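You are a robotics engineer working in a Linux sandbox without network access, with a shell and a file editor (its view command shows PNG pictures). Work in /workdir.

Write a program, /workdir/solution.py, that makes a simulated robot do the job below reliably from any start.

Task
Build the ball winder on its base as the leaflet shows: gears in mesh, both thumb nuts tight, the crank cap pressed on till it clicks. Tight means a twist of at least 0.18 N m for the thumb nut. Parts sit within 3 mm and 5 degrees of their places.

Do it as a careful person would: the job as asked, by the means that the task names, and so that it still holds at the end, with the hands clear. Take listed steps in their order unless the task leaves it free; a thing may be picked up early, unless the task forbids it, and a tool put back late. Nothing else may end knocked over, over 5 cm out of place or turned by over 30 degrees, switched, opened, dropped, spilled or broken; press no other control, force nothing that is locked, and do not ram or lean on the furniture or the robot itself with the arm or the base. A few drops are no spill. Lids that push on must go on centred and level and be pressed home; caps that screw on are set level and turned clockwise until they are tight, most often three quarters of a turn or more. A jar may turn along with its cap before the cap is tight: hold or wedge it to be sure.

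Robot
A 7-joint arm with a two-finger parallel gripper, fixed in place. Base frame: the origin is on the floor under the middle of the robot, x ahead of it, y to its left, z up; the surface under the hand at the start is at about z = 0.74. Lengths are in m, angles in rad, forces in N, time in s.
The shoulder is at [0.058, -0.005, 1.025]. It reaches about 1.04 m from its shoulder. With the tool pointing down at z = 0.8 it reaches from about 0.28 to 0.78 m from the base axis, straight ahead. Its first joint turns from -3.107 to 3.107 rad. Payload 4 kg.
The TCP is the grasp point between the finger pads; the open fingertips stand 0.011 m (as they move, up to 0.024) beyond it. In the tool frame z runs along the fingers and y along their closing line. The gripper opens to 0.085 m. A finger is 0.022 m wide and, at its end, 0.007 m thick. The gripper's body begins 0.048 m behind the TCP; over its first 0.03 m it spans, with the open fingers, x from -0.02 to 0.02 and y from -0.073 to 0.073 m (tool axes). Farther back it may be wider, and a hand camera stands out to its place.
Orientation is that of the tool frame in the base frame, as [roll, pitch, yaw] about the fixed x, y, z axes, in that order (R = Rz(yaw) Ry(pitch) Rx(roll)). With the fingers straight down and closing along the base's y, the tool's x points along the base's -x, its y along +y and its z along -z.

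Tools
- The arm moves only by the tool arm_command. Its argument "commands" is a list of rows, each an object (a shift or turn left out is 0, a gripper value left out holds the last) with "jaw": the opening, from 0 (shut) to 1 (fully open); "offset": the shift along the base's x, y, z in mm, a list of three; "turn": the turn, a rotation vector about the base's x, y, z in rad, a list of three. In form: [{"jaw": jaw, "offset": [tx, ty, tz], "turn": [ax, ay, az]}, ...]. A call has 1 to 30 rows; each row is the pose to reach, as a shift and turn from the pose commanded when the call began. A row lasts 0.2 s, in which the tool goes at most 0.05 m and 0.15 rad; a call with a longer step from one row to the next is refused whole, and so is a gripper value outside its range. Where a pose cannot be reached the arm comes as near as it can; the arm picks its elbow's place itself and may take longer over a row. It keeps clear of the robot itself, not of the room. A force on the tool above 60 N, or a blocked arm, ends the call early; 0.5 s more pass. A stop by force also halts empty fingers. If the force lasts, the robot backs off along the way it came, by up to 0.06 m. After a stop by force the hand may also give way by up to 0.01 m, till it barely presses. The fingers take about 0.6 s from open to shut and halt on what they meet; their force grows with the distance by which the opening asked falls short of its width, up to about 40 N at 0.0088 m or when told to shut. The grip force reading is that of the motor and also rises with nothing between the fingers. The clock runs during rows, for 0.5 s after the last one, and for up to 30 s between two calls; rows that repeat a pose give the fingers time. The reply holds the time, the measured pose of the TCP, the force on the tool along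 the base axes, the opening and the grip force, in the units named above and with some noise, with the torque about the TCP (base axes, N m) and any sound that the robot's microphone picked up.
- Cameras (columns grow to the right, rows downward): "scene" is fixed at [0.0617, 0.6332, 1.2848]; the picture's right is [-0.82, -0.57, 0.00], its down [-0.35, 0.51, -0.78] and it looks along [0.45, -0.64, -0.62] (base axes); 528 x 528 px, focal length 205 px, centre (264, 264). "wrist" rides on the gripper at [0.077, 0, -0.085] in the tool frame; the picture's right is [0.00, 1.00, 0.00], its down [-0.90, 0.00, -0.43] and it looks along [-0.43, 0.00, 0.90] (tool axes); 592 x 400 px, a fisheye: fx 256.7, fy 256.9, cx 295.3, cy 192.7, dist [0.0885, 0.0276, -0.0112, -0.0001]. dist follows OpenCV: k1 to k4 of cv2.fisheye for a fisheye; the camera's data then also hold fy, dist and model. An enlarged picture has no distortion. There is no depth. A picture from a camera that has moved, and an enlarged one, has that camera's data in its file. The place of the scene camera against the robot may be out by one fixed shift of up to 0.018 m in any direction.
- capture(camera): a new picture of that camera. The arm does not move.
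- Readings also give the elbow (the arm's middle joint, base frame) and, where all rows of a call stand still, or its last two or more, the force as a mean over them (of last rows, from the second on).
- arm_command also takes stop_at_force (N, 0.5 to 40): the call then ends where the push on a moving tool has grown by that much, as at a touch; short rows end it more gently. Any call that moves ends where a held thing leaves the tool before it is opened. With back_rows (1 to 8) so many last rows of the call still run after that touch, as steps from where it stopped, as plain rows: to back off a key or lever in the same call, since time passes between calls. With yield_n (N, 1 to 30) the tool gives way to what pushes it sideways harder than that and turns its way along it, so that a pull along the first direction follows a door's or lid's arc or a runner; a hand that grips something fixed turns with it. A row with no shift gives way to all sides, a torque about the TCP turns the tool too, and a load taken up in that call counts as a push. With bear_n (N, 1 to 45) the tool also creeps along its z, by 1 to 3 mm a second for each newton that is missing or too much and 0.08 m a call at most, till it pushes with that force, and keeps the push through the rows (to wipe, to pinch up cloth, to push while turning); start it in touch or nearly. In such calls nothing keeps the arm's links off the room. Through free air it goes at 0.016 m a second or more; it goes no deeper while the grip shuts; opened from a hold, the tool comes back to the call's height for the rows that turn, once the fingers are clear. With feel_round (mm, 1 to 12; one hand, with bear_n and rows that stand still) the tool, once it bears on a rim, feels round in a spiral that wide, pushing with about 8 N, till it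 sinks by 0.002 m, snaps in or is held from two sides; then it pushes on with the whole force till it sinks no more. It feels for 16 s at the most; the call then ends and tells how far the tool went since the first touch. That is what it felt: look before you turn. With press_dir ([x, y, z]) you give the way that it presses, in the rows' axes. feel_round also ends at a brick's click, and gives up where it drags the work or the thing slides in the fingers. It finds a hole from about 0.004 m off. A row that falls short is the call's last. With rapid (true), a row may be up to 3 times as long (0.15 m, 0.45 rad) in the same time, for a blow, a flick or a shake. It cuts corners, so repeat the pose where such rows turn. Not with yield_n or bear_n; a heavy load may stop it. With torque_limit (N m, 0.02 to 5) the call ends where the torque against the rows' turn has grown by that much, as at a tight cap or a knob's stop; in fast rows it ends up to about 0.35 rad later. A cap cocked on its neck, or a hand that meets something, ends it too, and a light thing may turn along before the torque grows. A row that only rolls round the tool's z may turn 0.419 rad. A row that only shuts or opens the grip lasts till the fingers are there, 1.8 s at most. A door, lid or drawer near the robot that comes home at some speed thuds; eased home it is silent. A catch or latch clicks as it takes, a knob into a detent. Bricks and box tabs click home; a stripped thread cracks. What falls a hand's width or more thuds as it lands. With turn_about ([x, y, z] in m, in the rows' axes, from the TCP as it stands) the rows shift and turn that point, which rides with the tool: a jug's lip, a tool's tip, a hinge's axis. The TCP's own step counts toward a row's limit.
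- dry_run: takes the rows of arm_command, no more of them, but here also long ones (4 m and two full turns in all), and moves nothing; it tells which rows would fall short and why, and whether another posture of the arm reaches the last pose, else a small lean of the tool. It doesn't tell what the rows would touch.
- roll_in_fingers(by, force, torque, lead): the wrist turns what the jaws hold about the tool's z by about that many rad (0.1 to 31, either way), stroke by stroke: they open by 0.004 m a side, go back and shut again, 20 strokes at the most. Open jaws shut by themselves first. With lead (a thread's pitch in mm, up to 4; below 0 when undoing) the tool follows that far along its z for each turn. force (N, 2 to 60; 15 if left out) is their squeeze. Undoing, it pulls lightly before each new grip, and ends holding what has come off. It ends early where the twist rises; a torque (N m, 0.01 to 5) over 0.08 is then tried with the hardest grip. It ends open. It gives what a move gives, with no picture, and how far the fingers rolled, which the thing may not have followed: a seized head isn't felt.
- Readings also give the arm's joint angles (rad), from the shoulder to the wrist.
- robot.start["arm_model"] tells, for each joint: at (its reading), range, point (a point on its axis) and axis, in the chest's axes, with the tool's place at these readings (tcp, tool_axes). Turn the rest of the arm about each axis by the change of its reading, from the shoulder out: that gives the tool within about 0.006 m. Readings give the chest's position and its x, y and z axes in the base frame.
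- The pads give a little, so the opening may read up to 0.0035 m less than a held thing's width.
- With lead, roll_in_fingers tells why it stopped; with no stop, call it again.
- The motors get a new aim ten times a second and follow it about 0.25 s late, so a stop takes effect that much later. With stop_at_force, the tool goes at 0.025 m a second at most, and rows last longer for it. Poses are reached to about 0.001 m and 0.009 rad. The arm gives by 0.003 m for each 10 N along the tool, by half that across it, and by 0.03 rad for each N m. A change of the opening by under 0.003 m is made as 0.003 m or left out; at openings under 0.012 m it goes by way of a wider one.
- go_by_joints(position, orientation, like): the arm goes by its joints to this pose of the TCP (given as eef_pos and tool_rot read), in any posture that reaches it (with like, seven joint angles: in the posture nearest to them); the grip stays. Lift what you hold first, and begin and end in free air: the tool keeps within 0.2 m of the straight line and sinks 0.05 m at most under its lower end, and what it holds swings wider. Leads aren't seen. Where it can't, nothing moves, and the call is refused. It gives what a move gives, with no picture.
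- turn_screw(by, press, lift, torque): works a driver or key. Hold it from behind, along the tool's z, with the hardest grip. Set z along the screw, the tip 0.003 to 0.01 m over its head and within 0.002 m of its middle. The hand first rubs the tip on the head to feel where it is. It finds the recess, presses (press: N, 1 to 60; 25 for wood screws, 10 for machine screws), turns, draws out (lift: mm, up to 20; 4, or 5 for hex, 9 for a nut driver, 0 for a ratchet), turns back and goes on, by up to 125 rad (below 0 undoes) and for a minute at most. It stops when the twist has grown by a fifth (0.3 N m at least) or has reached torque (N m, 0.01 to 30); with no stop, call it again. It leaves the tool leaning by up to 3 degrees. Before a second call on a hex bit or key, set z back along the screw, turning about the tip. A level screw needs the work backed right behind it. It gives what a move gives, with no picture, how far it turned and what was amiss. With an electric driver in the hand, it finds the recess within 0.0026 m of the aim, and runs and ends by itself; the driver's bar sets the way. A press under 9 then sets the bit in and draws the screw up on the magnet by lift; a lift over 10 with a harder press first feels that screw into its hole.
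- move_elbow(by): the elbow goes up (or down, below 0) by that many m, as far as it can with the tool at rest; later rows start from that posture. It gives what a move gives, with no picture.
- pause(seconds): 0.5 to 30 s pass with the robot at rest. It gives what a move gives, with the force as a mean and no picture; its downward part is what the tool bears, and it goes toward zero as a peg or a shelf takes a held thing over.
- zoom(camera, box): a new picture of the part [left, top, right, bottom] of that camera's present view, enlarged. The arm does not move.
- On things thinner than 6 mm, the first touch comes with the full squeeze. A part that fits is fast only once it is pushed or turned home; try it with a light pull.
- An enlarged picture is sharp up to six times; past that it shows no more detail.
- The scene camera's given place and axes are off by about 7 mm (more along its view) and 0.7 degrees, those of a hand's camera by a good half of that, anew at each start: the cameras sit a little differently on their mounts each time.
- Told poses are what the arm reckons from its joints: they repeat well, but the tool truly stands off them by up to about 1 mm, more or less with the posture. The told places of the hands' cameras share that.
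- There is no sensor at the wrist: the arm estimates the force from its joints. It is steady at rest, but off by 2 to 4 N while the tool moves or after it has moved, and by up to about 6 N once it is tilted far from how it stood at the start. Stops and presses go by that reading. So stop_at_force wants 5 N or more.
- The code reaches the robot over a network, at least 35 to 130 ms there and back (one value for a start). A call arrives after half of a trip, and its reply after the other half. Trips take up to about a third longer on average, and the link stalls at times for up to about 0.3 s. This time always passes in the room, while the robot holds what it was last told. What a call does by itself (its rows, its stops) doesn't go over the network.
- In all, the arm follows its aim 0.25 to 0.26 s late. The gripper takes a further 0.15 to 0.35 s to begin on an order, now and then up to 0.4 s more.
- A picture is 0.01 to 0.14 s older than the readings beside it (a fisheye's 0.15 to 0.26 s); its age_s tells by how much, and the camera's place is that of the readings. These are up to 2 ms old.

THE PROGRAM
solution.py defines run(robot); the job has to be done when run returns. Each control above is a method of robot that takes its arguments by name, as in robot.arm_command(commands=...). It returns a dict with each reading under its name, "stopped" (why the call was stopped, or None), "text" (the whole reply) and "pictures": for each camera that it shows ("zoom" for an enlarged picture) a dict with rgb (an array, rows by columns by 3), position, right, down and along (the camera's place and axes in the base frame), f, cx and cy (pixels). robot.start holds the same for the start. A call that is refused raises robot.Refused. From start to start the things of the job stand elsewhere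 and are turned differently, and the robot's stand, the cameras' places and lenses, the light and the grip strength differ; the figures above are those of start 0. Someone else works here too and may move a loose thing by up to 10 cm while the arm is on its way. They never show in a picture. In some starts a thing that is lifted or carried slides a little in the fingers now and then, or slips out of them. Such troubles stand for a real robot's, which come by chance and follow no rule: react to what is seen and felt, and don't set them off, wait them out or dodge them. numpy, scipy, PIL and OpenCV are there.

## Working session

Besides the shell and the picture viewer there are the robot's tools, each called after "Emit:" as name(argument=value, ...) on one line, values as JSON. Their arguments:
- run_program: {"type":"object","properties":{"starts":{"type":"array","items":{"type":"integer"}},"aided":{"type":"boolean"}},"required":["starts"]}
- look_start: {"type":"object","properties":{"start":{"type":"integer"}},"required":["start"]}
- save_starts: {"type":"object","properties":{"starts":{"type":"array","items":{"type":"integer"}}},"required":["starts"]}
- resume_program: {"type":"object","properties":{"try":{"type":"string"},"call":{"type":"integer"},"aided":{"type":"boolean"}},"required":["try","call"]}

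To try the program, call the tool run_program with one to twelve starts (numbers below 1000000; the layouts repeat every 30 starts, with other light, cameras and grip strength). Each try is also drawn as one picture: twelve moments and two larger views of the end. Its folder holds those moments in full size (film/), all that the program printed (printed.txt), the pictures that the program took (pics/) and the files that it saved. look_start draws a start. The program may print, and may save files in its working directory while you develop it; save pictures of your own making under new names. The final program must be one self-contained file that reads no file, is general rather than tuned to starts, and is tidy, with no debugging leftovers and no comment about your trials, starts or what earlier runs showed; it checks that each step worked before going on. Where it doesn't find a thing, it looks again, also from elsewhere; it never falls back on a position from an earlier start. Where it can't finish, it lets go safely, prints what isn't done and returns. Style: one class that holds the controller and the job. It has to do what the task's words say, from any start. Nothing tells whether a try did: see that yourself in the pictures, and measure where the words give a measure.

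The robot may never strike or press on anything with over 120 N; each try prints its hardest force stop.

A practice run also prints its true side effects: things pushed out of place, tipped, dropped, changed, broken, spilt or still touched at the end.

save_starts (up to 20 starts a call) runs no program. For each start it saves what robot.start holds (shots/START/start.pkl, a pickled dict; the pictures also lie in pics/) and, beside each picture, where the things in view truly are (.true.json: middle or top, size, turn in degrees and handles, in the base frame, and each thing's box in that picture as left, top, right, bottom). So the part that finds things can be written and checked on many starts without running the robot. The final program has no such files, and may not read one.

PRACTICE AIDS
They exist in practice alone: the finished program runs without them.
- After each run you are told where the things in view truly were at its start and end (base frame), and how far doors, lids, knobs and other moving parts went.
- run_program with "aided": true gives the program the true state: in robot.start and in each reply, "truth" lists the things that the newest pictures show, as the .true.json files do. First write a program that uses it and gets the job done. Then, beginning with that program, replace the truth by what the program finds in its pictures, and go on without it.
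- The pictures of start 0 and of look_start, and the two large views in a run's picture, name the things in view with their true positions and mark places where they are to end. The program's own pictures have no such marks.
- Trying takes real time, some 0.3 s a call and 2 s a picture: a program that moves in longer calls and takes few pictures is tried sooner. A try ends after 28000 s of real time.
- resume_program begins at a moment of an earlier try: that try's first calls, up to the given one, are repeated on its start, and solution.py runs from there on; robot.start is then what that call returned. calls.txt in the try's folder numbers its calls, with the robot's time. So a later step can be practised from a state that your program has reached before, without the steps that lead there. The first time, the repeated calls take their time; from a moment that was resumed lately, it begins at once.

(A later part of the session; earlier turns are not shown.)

```bash
cd /workdir && ls && wc -l src/* && cat mk.sh && cat src/a_geometry.py
```

```text
brief.py
dev.py
lib0.py
m_base.py
m_base2.py
m_col.py
m_fing.py
m_parts.py
m_parts2.py
mk.sh
mkres.py
montage.py
pics
runs
shots
slips.py
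solution.py
src
start0
t1.py
t2.py
t_any.py
t_find.py
t_lay.py
t_mount.py
t_sur.py
vis.py
  485 src/a_geometry.py
  457 src/b_vision.py
  675 src/c_job.py
   27 src/y_drop.py
   59 src/z_dev.py
 1703 total
#!/bin/sh
cd /workdir; cat src/a_geometry.py src/b_vision.py src/c_job.py > solution.py
[ "$1" = final ] || cat src/z_dev.py >> solution.py
[ "$1" = drop ] && cat src/y_drop.py >> solution.py && echo "$2" >> solution.py
python -c "import ast;ast.parse(open('/workdir/solution.py').read())" && wc -l solution.py
"""Builds the ball winder on its base, in the order of the leaflet.

Lengths are in mm, angles in rad, poses are 4 x 4 matrices. A part's own frame has its origin in
the middle of its foot, with z up its bore. The winder's frame lies on top of its base, with x to
the right and y to the back as in the leaflet's view from above.
"""
from itertools import product
from types import SimpleNamespace as Record

import cv2
import numpy as np
from scipy import ndimage
from scipy.spatial import ConvexHull
from scipy.spatial.transform import Rotation

PI = np.pi
DEG = PI / 180
UP = np.array([0.0, 0.0, 1.0])
inv = np.linalg.inv
norm = np.linalg.norm


# ---------------------------------------------------------------- poses

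def pose(p=(0, 0, 0), turn=(0, 0, 0)):
    """The pose at p, turned by a rotation vector."""
    T = np.eye(4)
    T[:3, :3] = Rotation.from_rotvec(turn).as_matrix()
    T[:3, 3] = p
    return T


def upright(p, yaw=0.0):
    return pose(p, (0, 0, yaw))


def apply(T, points):
    return np.asarray(points, float) @ T[:3, :3].T + T[:3, 3]


def nudged(T, shift=(0, 0, 0), turn=(0, 0, 0)):
    """T shifted, and turned about its own origin, along the world's axes."""
    moved = pose(turn=turn) @ T
    moved[:3, 3] = T[:3, 3] + shift
    return moved


def turned(T, angles):
    """T turned about the vertical through its origin, by each of the angles."""
    return [nudged(T, turn=(0, 0, angle)) for angle in angles]


def turn_between(A, B):
    return Rotation.from_matrix(B[:3, :3] @ A[:3, :3].T).as_rotvec()


def yaw_of(T):
    return np.arctan2(T[1, 0] - T[0, 1], T[0, 0] + T[1, 1])


def lean_of(T):
    return np.arccos(np.clip(T[2, 2], -1, 1))


def wrap(angle, period=2 * PI):
    return (angle + period / 2) % period - period / 2


# ---------------------------------------------------------------- solids

def drum(z0, z1, r0, r1=None, x=0, y=0):
    return ("drum", x, y, z0, z1, r0, r0 if r1 is None else r1)


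def box(z0, z1, half_x, half_y, x=0, y=0):
    return ("box", x, y, z0, z1, half_x, half_y)


def bar(z0, z1, half_x, half_y):
    """A long box in six pieces, so that its outline can bend in the fisheye."""
    return [box(z0, z1, half_x / 6 + 0.3, half_y, x=half_x * k / 6) for k in range(-5, 6, 2)]


def gap_to(solids, points):
    """Distance of each point from the nearest solid; below zero inside."""
    gap = np.full(points.shape[:-1], np.inf)
    for form, x, y, z0, z1, a, b in solids:
        dx, dy, z = points[..., 0] - x, points[..., 1] - y, points[..., 2]
        if form == "drum":
            side = np.hypot(dx, dy) - a - (b - a) * np.clip((z - z0) / (z1 - z0), 0, 1)
        else:
            side = np.maximum(abs(dx) - a, abs(dy) - b)
        gap = np.minimum(gap, np.maximum(side, np.maximum(z0 - z, z - z1)))
    return gap


def lowest_point(solids, T):
    """The height of the lowest point of the solids at the pose T."""
    up = T[2, :3]
    return T[2, 3] + min(up[0] * x + up[1] * y + min(up[2] * z0, up[2] * z1)
                         - (max(a, b) * np.hypot(*up[:2]) if form == "drum" else abs(up[0]) * a + abs(up[1]) * b)
                         for form, x, y, z0, z1, a, b in solids)


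def skin(solids, step=5.0):
    """Points spread over the surfaces of the solids."""
    points = []
    for form, x, y, z0, z1, a, b in solids:
        if form == "drum":
            rim = np.linspace(0, 2 * PI, max(10, int(2 * PI * max(a, b) / step)), endpoint=False)
            rim, half = np.column_stack([np.cos(rim), np.sin(rim)]), max(a, b)
        else:
            t = np.linspace(-1, 1, int(2 * max(a, b) / step) + 2)
            rim = np.vstack([np.column_stack(c) for s in (-1, 1) for c in ((t, 0 * t + s), (0 * t + s, t))])
            half = min(a, b)
        levels = [(1, t) for t in np.linspace(0, 1, int((z1 - z0) / step) + 2)]
        levels += [(s, 1) for s in np.arange(0, 1, min(1, 1.5 * step / half))]
        for scale, t in levels:
            size = a + (b - a) * t if form == "drum" else np.array([a, b])
            points.append(np.column_stack([rim * size * scale + (x, y), np.full(len(rim), z0 + (z1 - z0) * t)]))
    return np.vstack(points)


def hidden(solids, points, eye, margin):
    """Which points the solids, grown by margin, hide from the eye."""
    steps = np.concatenate([np.arange(0.7, 12, 0.7), np.arange(12, 140, 2.0)])
    way = (eye - points) / norm(eye - points, axis=1, keepdims=True)
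    return (gap_to(solids, points[:, None] + way[:, None] * steps[:, None]) < margin).any(axis=1)


# ---------------------------------------------------------------- edges: rows of place and direction

def ring(r, z, x=0, y=0):
    a = np.linspace(0, 2 * PI, int(np.clip(5 * r, 28, 90)), endpoint=False)
    return np.column_stack([x + r * np.cos(a), y + r * np.sin(a), z + 0 * a, -np.sin(a), np.cos(a), 0 * a])


def line(a, b, count=None, trim=0.08):
    a, b = np.array(a, float), np.array(b, float)
    length = norm(b - a)
    t = np.linspace(trim, 1 - trim, count or int(np.clip(length / 1.5, 3, 50)))[:, None]
    return np.hstack([a + t * (b - a), np.tile((b - a) / length, (len(t), 1))])


def square(half_x, half_y):
    return np.array([[half_x, half_y], [-half_x, half_y], [-half_x, -half_y], [half_x, -half_y]])


def polygon(corners, z):
    return np.vstack([line((*a, z), (*b, z)) for a, b in zip(corners, np.roll(corners, -1, axis=0))])


def flanks(eye, z0, z1, r0, r1=None, x=0, y=0):
    """The two lines at which a drum's side is seen to end."""
    r1 = r0 if r1 is None else r1
    dx, dy = eye[0] - x, eye[1] - y
    spread = np.arccos(np.clip((r0 + (r1 - r0) * (eye[2] - z0) / (z1 - z0)) / (np.hypot(dx, dy) + 1e-6), -1, 1))
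    count = int(np.clip((z1 - z0) / 2, 4, 16))
    return np.vstack([line((x + r0 * np.cos(a), y + r0 * np.sin(a), z0),
                           (x + r1 * np.cos(a), y + r1 * np.sin(a), z1), count)
                      for a in np.arctan2(dy, dx) + np.array([-spread, spread])])


def rounded_block(eye, corners, z0, z1, radius):
    """The outline of a block with rounded edges; its corners run anticlockwise."""
    edges = []
    for a, b in zip(corners, np.roll(corners, -1, axis=0)):
        out = np.array([b[1] - a[1], a[0] - b[0]]) / norm(b - a)
        across = (eye[:2] - a) @ out + radius
        z = z1 - radius if across < radius else z0 + radius
        rise = eye[2] - z
        angle = np.arctan2(rise, across) - np.arccos(min(radius / np.hypot(across, rise), 1))
        shift, z = out * radius * (np.cos(angle) - 1), z + radius * np.sin(angle)
        edges.append(line((*(a + shift), z), (*(b + shift), z), trim=min(0.3, 4 / norm(b - a))))
    return np.vstack(edges)


def teeth(count, root, tip):
    tooth = [line((root, s * 2.3, 8), (tip, s * 0.95, 8), 2, 0.3) for s in (-1, 1)]
    tooth.append(line((tip, -1, 8), (tip, 1, 8), 1, 0.5))
    return np.vstack([moved_edges(upright((0, 0, 0), 2 * PI * k / count), np.vstack(tooth)) for k in range(count)])


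def flutes(count, root, tip, z):
    corners = [(r * np.cos(k * PI / count), r * np.sin(k * PI / count), z) for k, r in enumerate([tip, root] * count + [tip])]
    return np.vstack([line(a, b, 1, 0.5) for a, b in zip(corners, corners[1:])])


def moved_edges(T, edges):
    return np.hstack([apply(T, edges[:, :3]), edges[:, 3:] @ T[:3, :3].T])


def hoop(eye, z, radius, wire):
    a = np.linspace(0, 2 * PI, 28, endpoint=False)
    middle = np.column_stack([radius * np.cos(a), 0 * a, z + radius * np.sin(a)])
    along = np.column_stack([-np.sin(a), 0 * a, np.cos(a)])
    out = np.cross(along, eye - middle)
    out /= norm(out, axis=1, keepdims=True)
    return np.vstack([np.hstack([middle + s * wire * out, along]) for s in (-1, 1)])


# ---------------------------------------------------------------- the kit

BASE_HEIGHT = 16.0
REST_HEIGHT = 12.0
PINS = {"large": (45.1, 0, 54), "middle": (-17.7, 0, 29), "small": (-55.5, 0, 54),
        "right": (115, 0, 43), "left": (-115, 0, 43), "corner": (-118, 47, 18)}
AXLES = ("large", "middle", "small")
CRANK_ARM = np.array([[-13.5, -13.5], [13.5, -13.5], [53, -7.3], [53, 7.3], [13.5, 13.5], [-13.5, 13.5]])
DRIVE_EDGES = np.vstack([ring(4.2, 41), polygon(square(6.8, 6.8), 41), polygon(square(8, 8), 39.5),
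                         ring(11.4, 28), ring(12, 27.4)]
                        + [line((*c, 28), (*c, 39.5)) for c in square(8, 8)])
NUT_EDGES = [ring(4.3, 15), flutes(24, 12.45, 13.1, 14.4), flutes(24, 12.45, 13.1, 5.6), ring(7.8, 0), ring(4.3, 0)]
DRIVE_SOLIDS = [drum(0, 27.6, 12), box(20, 39.8, 8, 8), box(30, 41, 6.8, 6.8)]


def base_edges(eye):
    edges = [rounded_block(eye, square(135, 62), -BASE_HEIGHT, 0, 2)]
    for name, (x, y, top) in PINS.items():
        edges += [ring(2.95 if name in ("left", "right") else 2.8, top, x, y), flanks(eye, 4, top - 3, 4, x=x, y=y)]
        if name in AXLES:
            edges.append(ring(8, 2, x, y))
    return edges


def plate_edges(eye):
    holes = (("left", 4.3), ("right", 4.3), ("middle", 4.2), ("large", 12.5), ("small", 12.5))
    return [polygon(square(128, 20), 5)] + [ring(r, 5, PINS[name][0]) for name, r in holes]


def shape(colour, solids, edges, period=None, painted=None):
    """period: the turn after which it looks the same; painted: how many of the solids have the colour."""
    hulls, middle = [skin([s], 12.0) for s in solids], skin(solids[:painted]).mean(axis=0)
    return Record(colour=colour, solids=solids, opaque=solids, edges=edges, period=period, teeth=0, skin=skin(solids, 4.0),
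                  hulls=hulls, painted=hulls[:painted], middle=middle, radius=norm(np.vstack(hulls) - middle, axis=1).max(),
                  height=max(s[4] for s in solids))


def gear(colour, count, root, hub, hub_edges, period):
    wheel = teeth(count, root, root + 5.1)
    form = shape(colour, [drum(0, 7.9, root + 3)] + hub, lambda eye: [wheel, hub_edges, flanks(eye, 9, hub[0][4] - 1, hub[0][5])], period)
    form.opaque, form.teeth = [drum(0, 7.9, root)] + hub, count
    return form


def joined(things):
    """The things as one shape in the world's frame."""
    def edges(eye):
        return [moved_edges(t.pose, np.vstack(SHAPES[t.kind].edges(apply(inv(t.pose), eye)))) for t in things]

    return Record(opaque=[], edges=edges, period=None, teeth=0)


def leaflet_shape():
    """The leaflet on its stand, from the middle of its lower edge: a wedge with a foot behind."""
    def slope(x, t):
        return np.array([210 * x, 146 * t, 3 + 262 * t])

    cells = [np.array([slope(x + dx, t + dt) for dx in (0, 0.25) for dt in (0, 0.25)])
             for x in np.arange(-1, 1, 0.25) for t in np.arange(0, 1, 0.25)]
    sheet = np.array([slope(x, t) for x in np.linspace(-1, 1, 54) for t in np.linspace(0, 1, 40)])
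    foot = (1, 1.32, 0.02)
    edges = [line(slope(-1, 0), slope(1, 0))] + [line(slope(x, 0), slope(x, 0.8), 25) for x in (-1, 1)]
    return Record(colour="any", solids=[], opaque=[], edges=lambda eye: edges, skin=np.vstack([sheet, sheet[abs(sheet[:, 0]) > 200] * foot]),
                  hulls=[np.vstack([cell, cell * foot]) for cell in cells], radius=290)


SHAPES = {
    "base": shape("white", bar(-BASE_HEIGHT, 0, 134.3, 61.5) + [drum(0, top - 2, 4, x=x, y=y) for x, y, top in PINS.values()]
                  + [box(-BASE_HEIGHT, -10, 8, 11, x=x) for x in (-142, 142)], base_edges, 2 * PI, painted=6),
    "leaflet": leaflet_shape(),
    "rest": shape("any", [box(0, REST_HEIGHT, 6, 26, x=x) for x in (-88, 88)] + bar(0, REST_HEIGHT, 88, 8), None),
    "plate": shape("grey", bar(0, 5, 127.7, 20), plate_edges, 2 * PI),
    "large": gear("red", 32, 37, DRIVE_SOLIDS, DRIVE_EDGES, PI / 2),
    "middle": gear("yellow", 18, 19.6, [drum(0, 20.6, 9)], np.vstack([ring(4.2, 21), ring(8.4, 21), ring(9, 20.4)]), PI / 9),
    "small": gear("blue", 12, 12.1, DRIVE_SOLIDS, DRIVE_EDGES, PI / 2),
    "cone": shape("white", [drum(0, 4, 34), drum(3, 84, 17.3, 12.9), drum(83, 88, 15, 14)],
                  lambda eye: [ring(34, 0), ring(34, 4), ring(15, 84), ring(14, 88), flanks(eye, 5, 78, 17.2, 13.2)]),
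    "crank": shape("red", [box(0, 14, 13, 13), box(0, 12, 11, 11, x=22), box(0, 10, 11, 8, x=41),
                           drum(10, 43, 7.3, 8.9, x=45), drum(42.5, 48, 8.9, 4.5, x=45)],
                   lambda eye: [polygon(square(8.5, 8.5), 14.6), rounded_block(eye, CRANK_ARM, 0, 14.6, 0.8),
                                flanks(eye, 16, 42, 8, 9.1, x=45)], 2 * PI, painted=3),
    "nut": shape("yellow", [drum(5, 14.5, 12.5), drum(0, 5.5, 8)], lambda eye: NUT_EDGES, PI / 12),
    "guide": shape("green", [drum(0, 30, 10), drum(29.5, 35, 10, 5), drum(34, 84, 1.3), box(83, 100, 8, 1)],
                   lambda eye: [ring(10, 0), ring(10, 16.5), ring(10, 30), ring(5, 35), flanks(eye, 1, 29, 10),
                                flanks(eye, 38, 80, 1.5), hoop(eye, 91, 7.5, 1.3)], PI, painted=2),
    "spacer": shape("black", [drum(0, 23.6, 9)],
                    lambda eye: [ring(4.4, 24), ring(8.4, 24), ring(9, 23.4), ring(9, 0.5), flanks(eye, 1, 23, 9)]),
    "cap": shape("black", [drum(0, 10, 10), drum(9, 12.6, 9.4), drum(12, 14.5, 8.5, 3)],
                 lambda eye: [ring(10, 0), ring(10, 10), ring(9.4, 12.6), flanks(eye, 1, 10, 10)]),
}

# The leaflet's steps: the part, its pin, and the height of its foot over the base.
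STEPS = [("large", "large", 2), ("middle", "middle", 2), ("small", "small", 2), ("spacer", "right", 0), ("spacer", "left", 0),
         ("plate", None, 24), ("nut", "right", 29), ("nut", "left", 29), ("crank", "large", 29.5), ("cap", "large", 44),
         ("cone", "small", 30), ("guide", "corner", 0)]
THREAD_LENGTH = 7.3
THREAD_PITCH = 1.25


def hold(width, z, depth, x=0, headings=np.arange(24) * PI / 12):
    """A place to grip a part: its width at the point x, z, and how far the fingertips best reach past that."""
    return Record(width=width, point=(x, 0, z), depths=(depth, 3.5, 1.2) if z < 3 else (depth, 3.5), headings=headings)


# A part is mounted by its first hold; the others serve to fetch it or to stand it up.
HOLDS = {"large": [hold(24, 19, 8.5)], "middle": [hold(18, 16, 5.5), hold(48, 4, 8)], "small": [hold(24, 19, 8.5), hold(33, 4, 8)],
         "spacer": [hold(18, 12, 7)], "plate": [hold(40, 2.5, 8.5, headings=(0, PI))], "nut": [hold(26, 10, 7)],
         "crank": [hold(27, 8, 5.5, headings=(0, PI)), hold(17, 30, 8, x=45, headings=(PI / 2, -PI / 2))],
         "cap": [hold(20, 7, 5)], "cone": [hold(30, 60, 10), hold(32, 36, 10)],
         "guide": [hold(4, 63, 8, headings=(0, PI)), hold(20, 17, 8)]}

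# How the hand may stand to a part to mount it, or to fetch it: tilt and cant in degrees, and how far aside.
STRAIGHT = [(0, 0, aside) for aside in (0, -4.5, 4.5)]
MOUNTING = {"plate": list(product((0, 8, 16, 24, 32), (0, -3, 3, -6, 6), [0])), "nut": STRAIGHT[:1], "cap": STRAIGHT[:1],
            "guide": STRAIGHT[:1]}
FETCHING = list(product(range(-175, 176, 7), [0], (0, -7, 7)))

# The leans, in degrees, from which a part drops back on its foot, and at which it rests when it has tipped.
LEANS = {"large": (40, []), "middle": (40, [140]), "small": (18, [105]), "spacer": (10, [90]), "plate": (0, []),
         "nut": (14, [90]), "crank": (14, [90]), "cap": (20, [90]), "cone": (20, [103]), "guide": (7, [90])}
MOST_LEAN = {"plate": 60, "spacer": 100}
CLEAR_HEIGHT = 148.0
CARRY_HEIGHT = 30.0

# The turns, in degrees, that a close look tries from what the outline suggested.
TURNS_TO_TRY = {"large": np.arange(0, 11.25, 0.75), "middle": np.arange(0, 20, 1.25), "small": np.arange(0, 30, 2),
                "plate": np.add.outer((0, 180), np.arange(-4, 4.1, 0.5)).ravel(), "crank": np.arange(-14, 14.1),
                "guide": np.arange(0, 180, 5), "nut": np.arange(0, 15, 1.5)}

# The share of its edges that a close look meets on a part that is what it seems.
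GOOD_SHARE = {"large": 0.5, "middle": 0.5, "small": 0.5, "spacer": 0.65, "plate": 0.5, "nut": 0.62, "crank": 0.42, "cap": 0.65,
              "cone": 0.55, "guide": 0.5}


def stands(T):
    """Whether a part at T stands upright on the table, or on the plate's rest."""
    return lean_of(T) < 0.01 and abs(T[2, 3] - TABLE - REST_HEIGHT / 2) < REST_HEIGHT / 2 + 0.01


def on_pin(thing, seat):
    """Whether a part sits on the pin of a seat, at whatever height."""
    return norm((thing.pose - seat)[:2, 3]) < 3 and lean_of(thing.pose) < 12 * DEG


def loose_part(kind, T, score, sure=False):
    """An entry of the map; sure once its kind is certain, measured once it was seen from three sides."""
    return Record(kind=kind, pose=T, score=score, sure=sure, measured=False)


def alike(kind):
    """The kinds that can't be told apart from afar."""
    return ("spacer", "cap") if kind in ("spacer", "cap") else (kind,)


def overlap(a, b):
    """Whether two things would take up the same room."""
    points = apply(inv(b.pose) @ a.pose, SHAPES[a.kind].skin[::3])
    near = a.kind in alike(b.kind) and norm((a.pose - b.pose)[:2, 3]) < 17
    return near or gap_to(SHAPES[b.kind].solids, points).min() < -2


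# ---------------------------------------------------------------- the hand, in the tool's frame

FULL_OPENING = 85.0
PALM = [box(-80, -58, 30, 45)]
TOLD_MOUNT = pose((76.9, 0, -83.5), (0, -np.arcsin(0.4301), 0)) @ upright((0, 0, 0), PI / 2)


def fingertip(opening):
    """How far the fingertips stand beyond the TCP."""
    return np.sqrt(57.5 ** 2 - (opening / 2 - 5.7) ** 2) - 33


def finger_solids(opening):
    tip, half = fingertip(opening), opening / 2
    return [solid for s in (-1, 1) for solid in (
        box(tip - 37.5, tip, 11, 3.5, y=s * (half + 3.5)),
        box(tip - 37.5, tip - 8, 8, 3.5, y=s * (half + 9)),
        box(tip - 58, tip - 36, 19.5, 9, y=s * (half + 10)),
        box(tip - 58, tip - 36, 14, 17, y=s * (half + 18)),
        box(-66, tip - 56, 19.5, half / 4 + 24, y=s * (0.75 * half + 25)))]


def hand_solids(opening):
    body = [box(-100, -60, 30, 70), drum(-330, -72, 46), box(-130, -84, 15, 22, x=-48)]
    cameras = [box(-135, -74, 38, 20, x=68), box(-180, -140, 40, 50, x=42)]
    return finger_solids(opening) + body + cameras


SHUT_HAND = hand_solids(25)


# ---------------------------------------------------------------- the arm

TABLE = 740.0
SHOULDER = np.array([60.0, 0.0, 1025.0])
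WRIST_TO_TCP = 309.5
REACH = 727.0
ROLL_LIMIT = 150 * DEG
DOWN = pose(turn=(PI, 0, 0))


def tool_pose(p, heading, tilt=0.0, cant=0.0):
    """Fingers down, the camera toward heading; tilt swings the fingers toward the camera's side, cant across."""
    return upright(p, heading) @ pose(turn=(0, -tilt, 0)) @ pose(turn=(cant, 0, 0)) @ DOWN


def grip_pose(hold, heading, tilt=0.0, cant=0.0, aside=0.0, depth=0.0):
    """The tool's pose in a part's frame: the hold's point lies aside along the pads, and depth behind their tips."""
    return tool_pose(hold.point, heading, tilt, cant) @ pose((aside, 0, depth - fingertip(hold.width)))


def backed(T, by):
    """The tool's pose T drawn back, as nearly upward as the pads allow."""
    way = UP - T[:3, 1] * T[2, 1]
    return nudged(T, by * way / norm(way))


def rest_for(kind, grip):
    """The most upright way to set a part down from a grip: (its lean, its pose on the table at the origin), or None."""
    spare, tipped = LEANS[kind]
    for lean in [s * a * DEG for a in [0, spare / 2, spare] + tipped for s in (1, -1)]:
        T = pose(turn=grip[:3, 1] * lean)
        T = nudged(T, (TABLE - apply(T, SHAPES[kind].skin)[:, 2].min()) * UP)
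        if -44 * DEG < np.arctan2((T @ grip)[2, 0], -(T @ grip)[2, 2]) < 60 * DEG and lowest_point(SHUT_HAND, T @ grip) > TABLE + 1.3:
            return abs(lean), T
    return None


def to_polar(T):
    """A tool pose as the arm sees it: radius, bearing, height, roll from the bearing, tilt and cant."""
    x, y = T[:2, 3] - SHOULDER[:2]
    heading, pitch, cant = Rotation.from_matrix((T @ DOWN)[:3, :3]).as_euler("ZYX")
    return np.array([np.hypot(x, y), np.arctan2(y, x), T[2, 3], wrap(heading - np.arctan2(y, x)), -pitch, cant])


def from_polar(radius, bearing, height, roll, tilt=0.0, cant=0.0):
    p = (SHOULDER[0] + radius * np.cos(bearing), SHOULDER[1] + radius * np.sin(bearing), height)
    return tool_pose(p, bearing + roll, tilt, cant)


def within_reach(T):
    """T, drawn in level toward the shoulder as far as the arm needs."""
    wrist = apply(T, (0, 0, -WRIST_TO_TCP)) - SHOULDER
    share = np.sqrt(max(REACH ** 2 - wrist[2] ** 2, 0)) / norm(wrist[:2])
    return nudged(T, wrist * (1, 1, 0) * min(share - 1, 0))


def reachable(T, rise=40):
    """Whether the arm can take the pose and rise straight from it."""
    raised, wrist = nudged(T, rise * UP), apply(T, (0, 0, -WRIST_TO_TCP)) - SHOULDER
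    return abs(to_polar(T)[3]) < ROLL_LIMIT and norm(wrist) > 290 and norm(within_reach(raised) - raised) < 0.01


def between(A, B, step):
    """Poses from A to B, at most step and a row's turn apart."""
    shift, turn = B[:3, 3] - A[:3, 3], turn_between(A, B)
    count = int(max(norm(shift) / step, norm(turn) / 0.145)) + 1
    return [nudged(A, shift * k / count, turn * k / count) for k in range(1, count + 1)]


def stages(a, b, step):
    """Polar figures that change evenly from a to b, at most step and a row's turn apart."""
    d = b - a
    length = norm([d[0], d[1] * max(a[0], b[0]), d[2]])
    count = int(max(length / step, (abs(d[1] + d[3]) + abs(d[4]) + abs(d[5])) / 0.14)) + 1
    return [a + d * k / count for k in range(1, count + 1)]


def swing(a, b, step=36.0):
    return [within_reach(from_polar(*figures)) for figures in stages(a, b, step)]


def skyline(things, margin=12, cell=4):
    """A function that gives the height which clears the things by margin, over any points."""
    def cells(points):
        return tuple(np.clip(points[:, :2] / cell + 300, 0, 599).astype(int).T)

    heights = np.full((600, 600), TABLE, np.float32)
    for thing in things:
        points = apply(thing.pose, SHAPES[thing.kind].skin)
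        np.maximum.at(heights, cells(points), points[:, 2] + margin)
    heights = cv2.dilate(heights, cv2.getStructuringElement(cv2.MORPH_ELLIPSE, (2 * (margin // cell) + 3,) * 2))
    return lambda points: heights[cells(points)]
```

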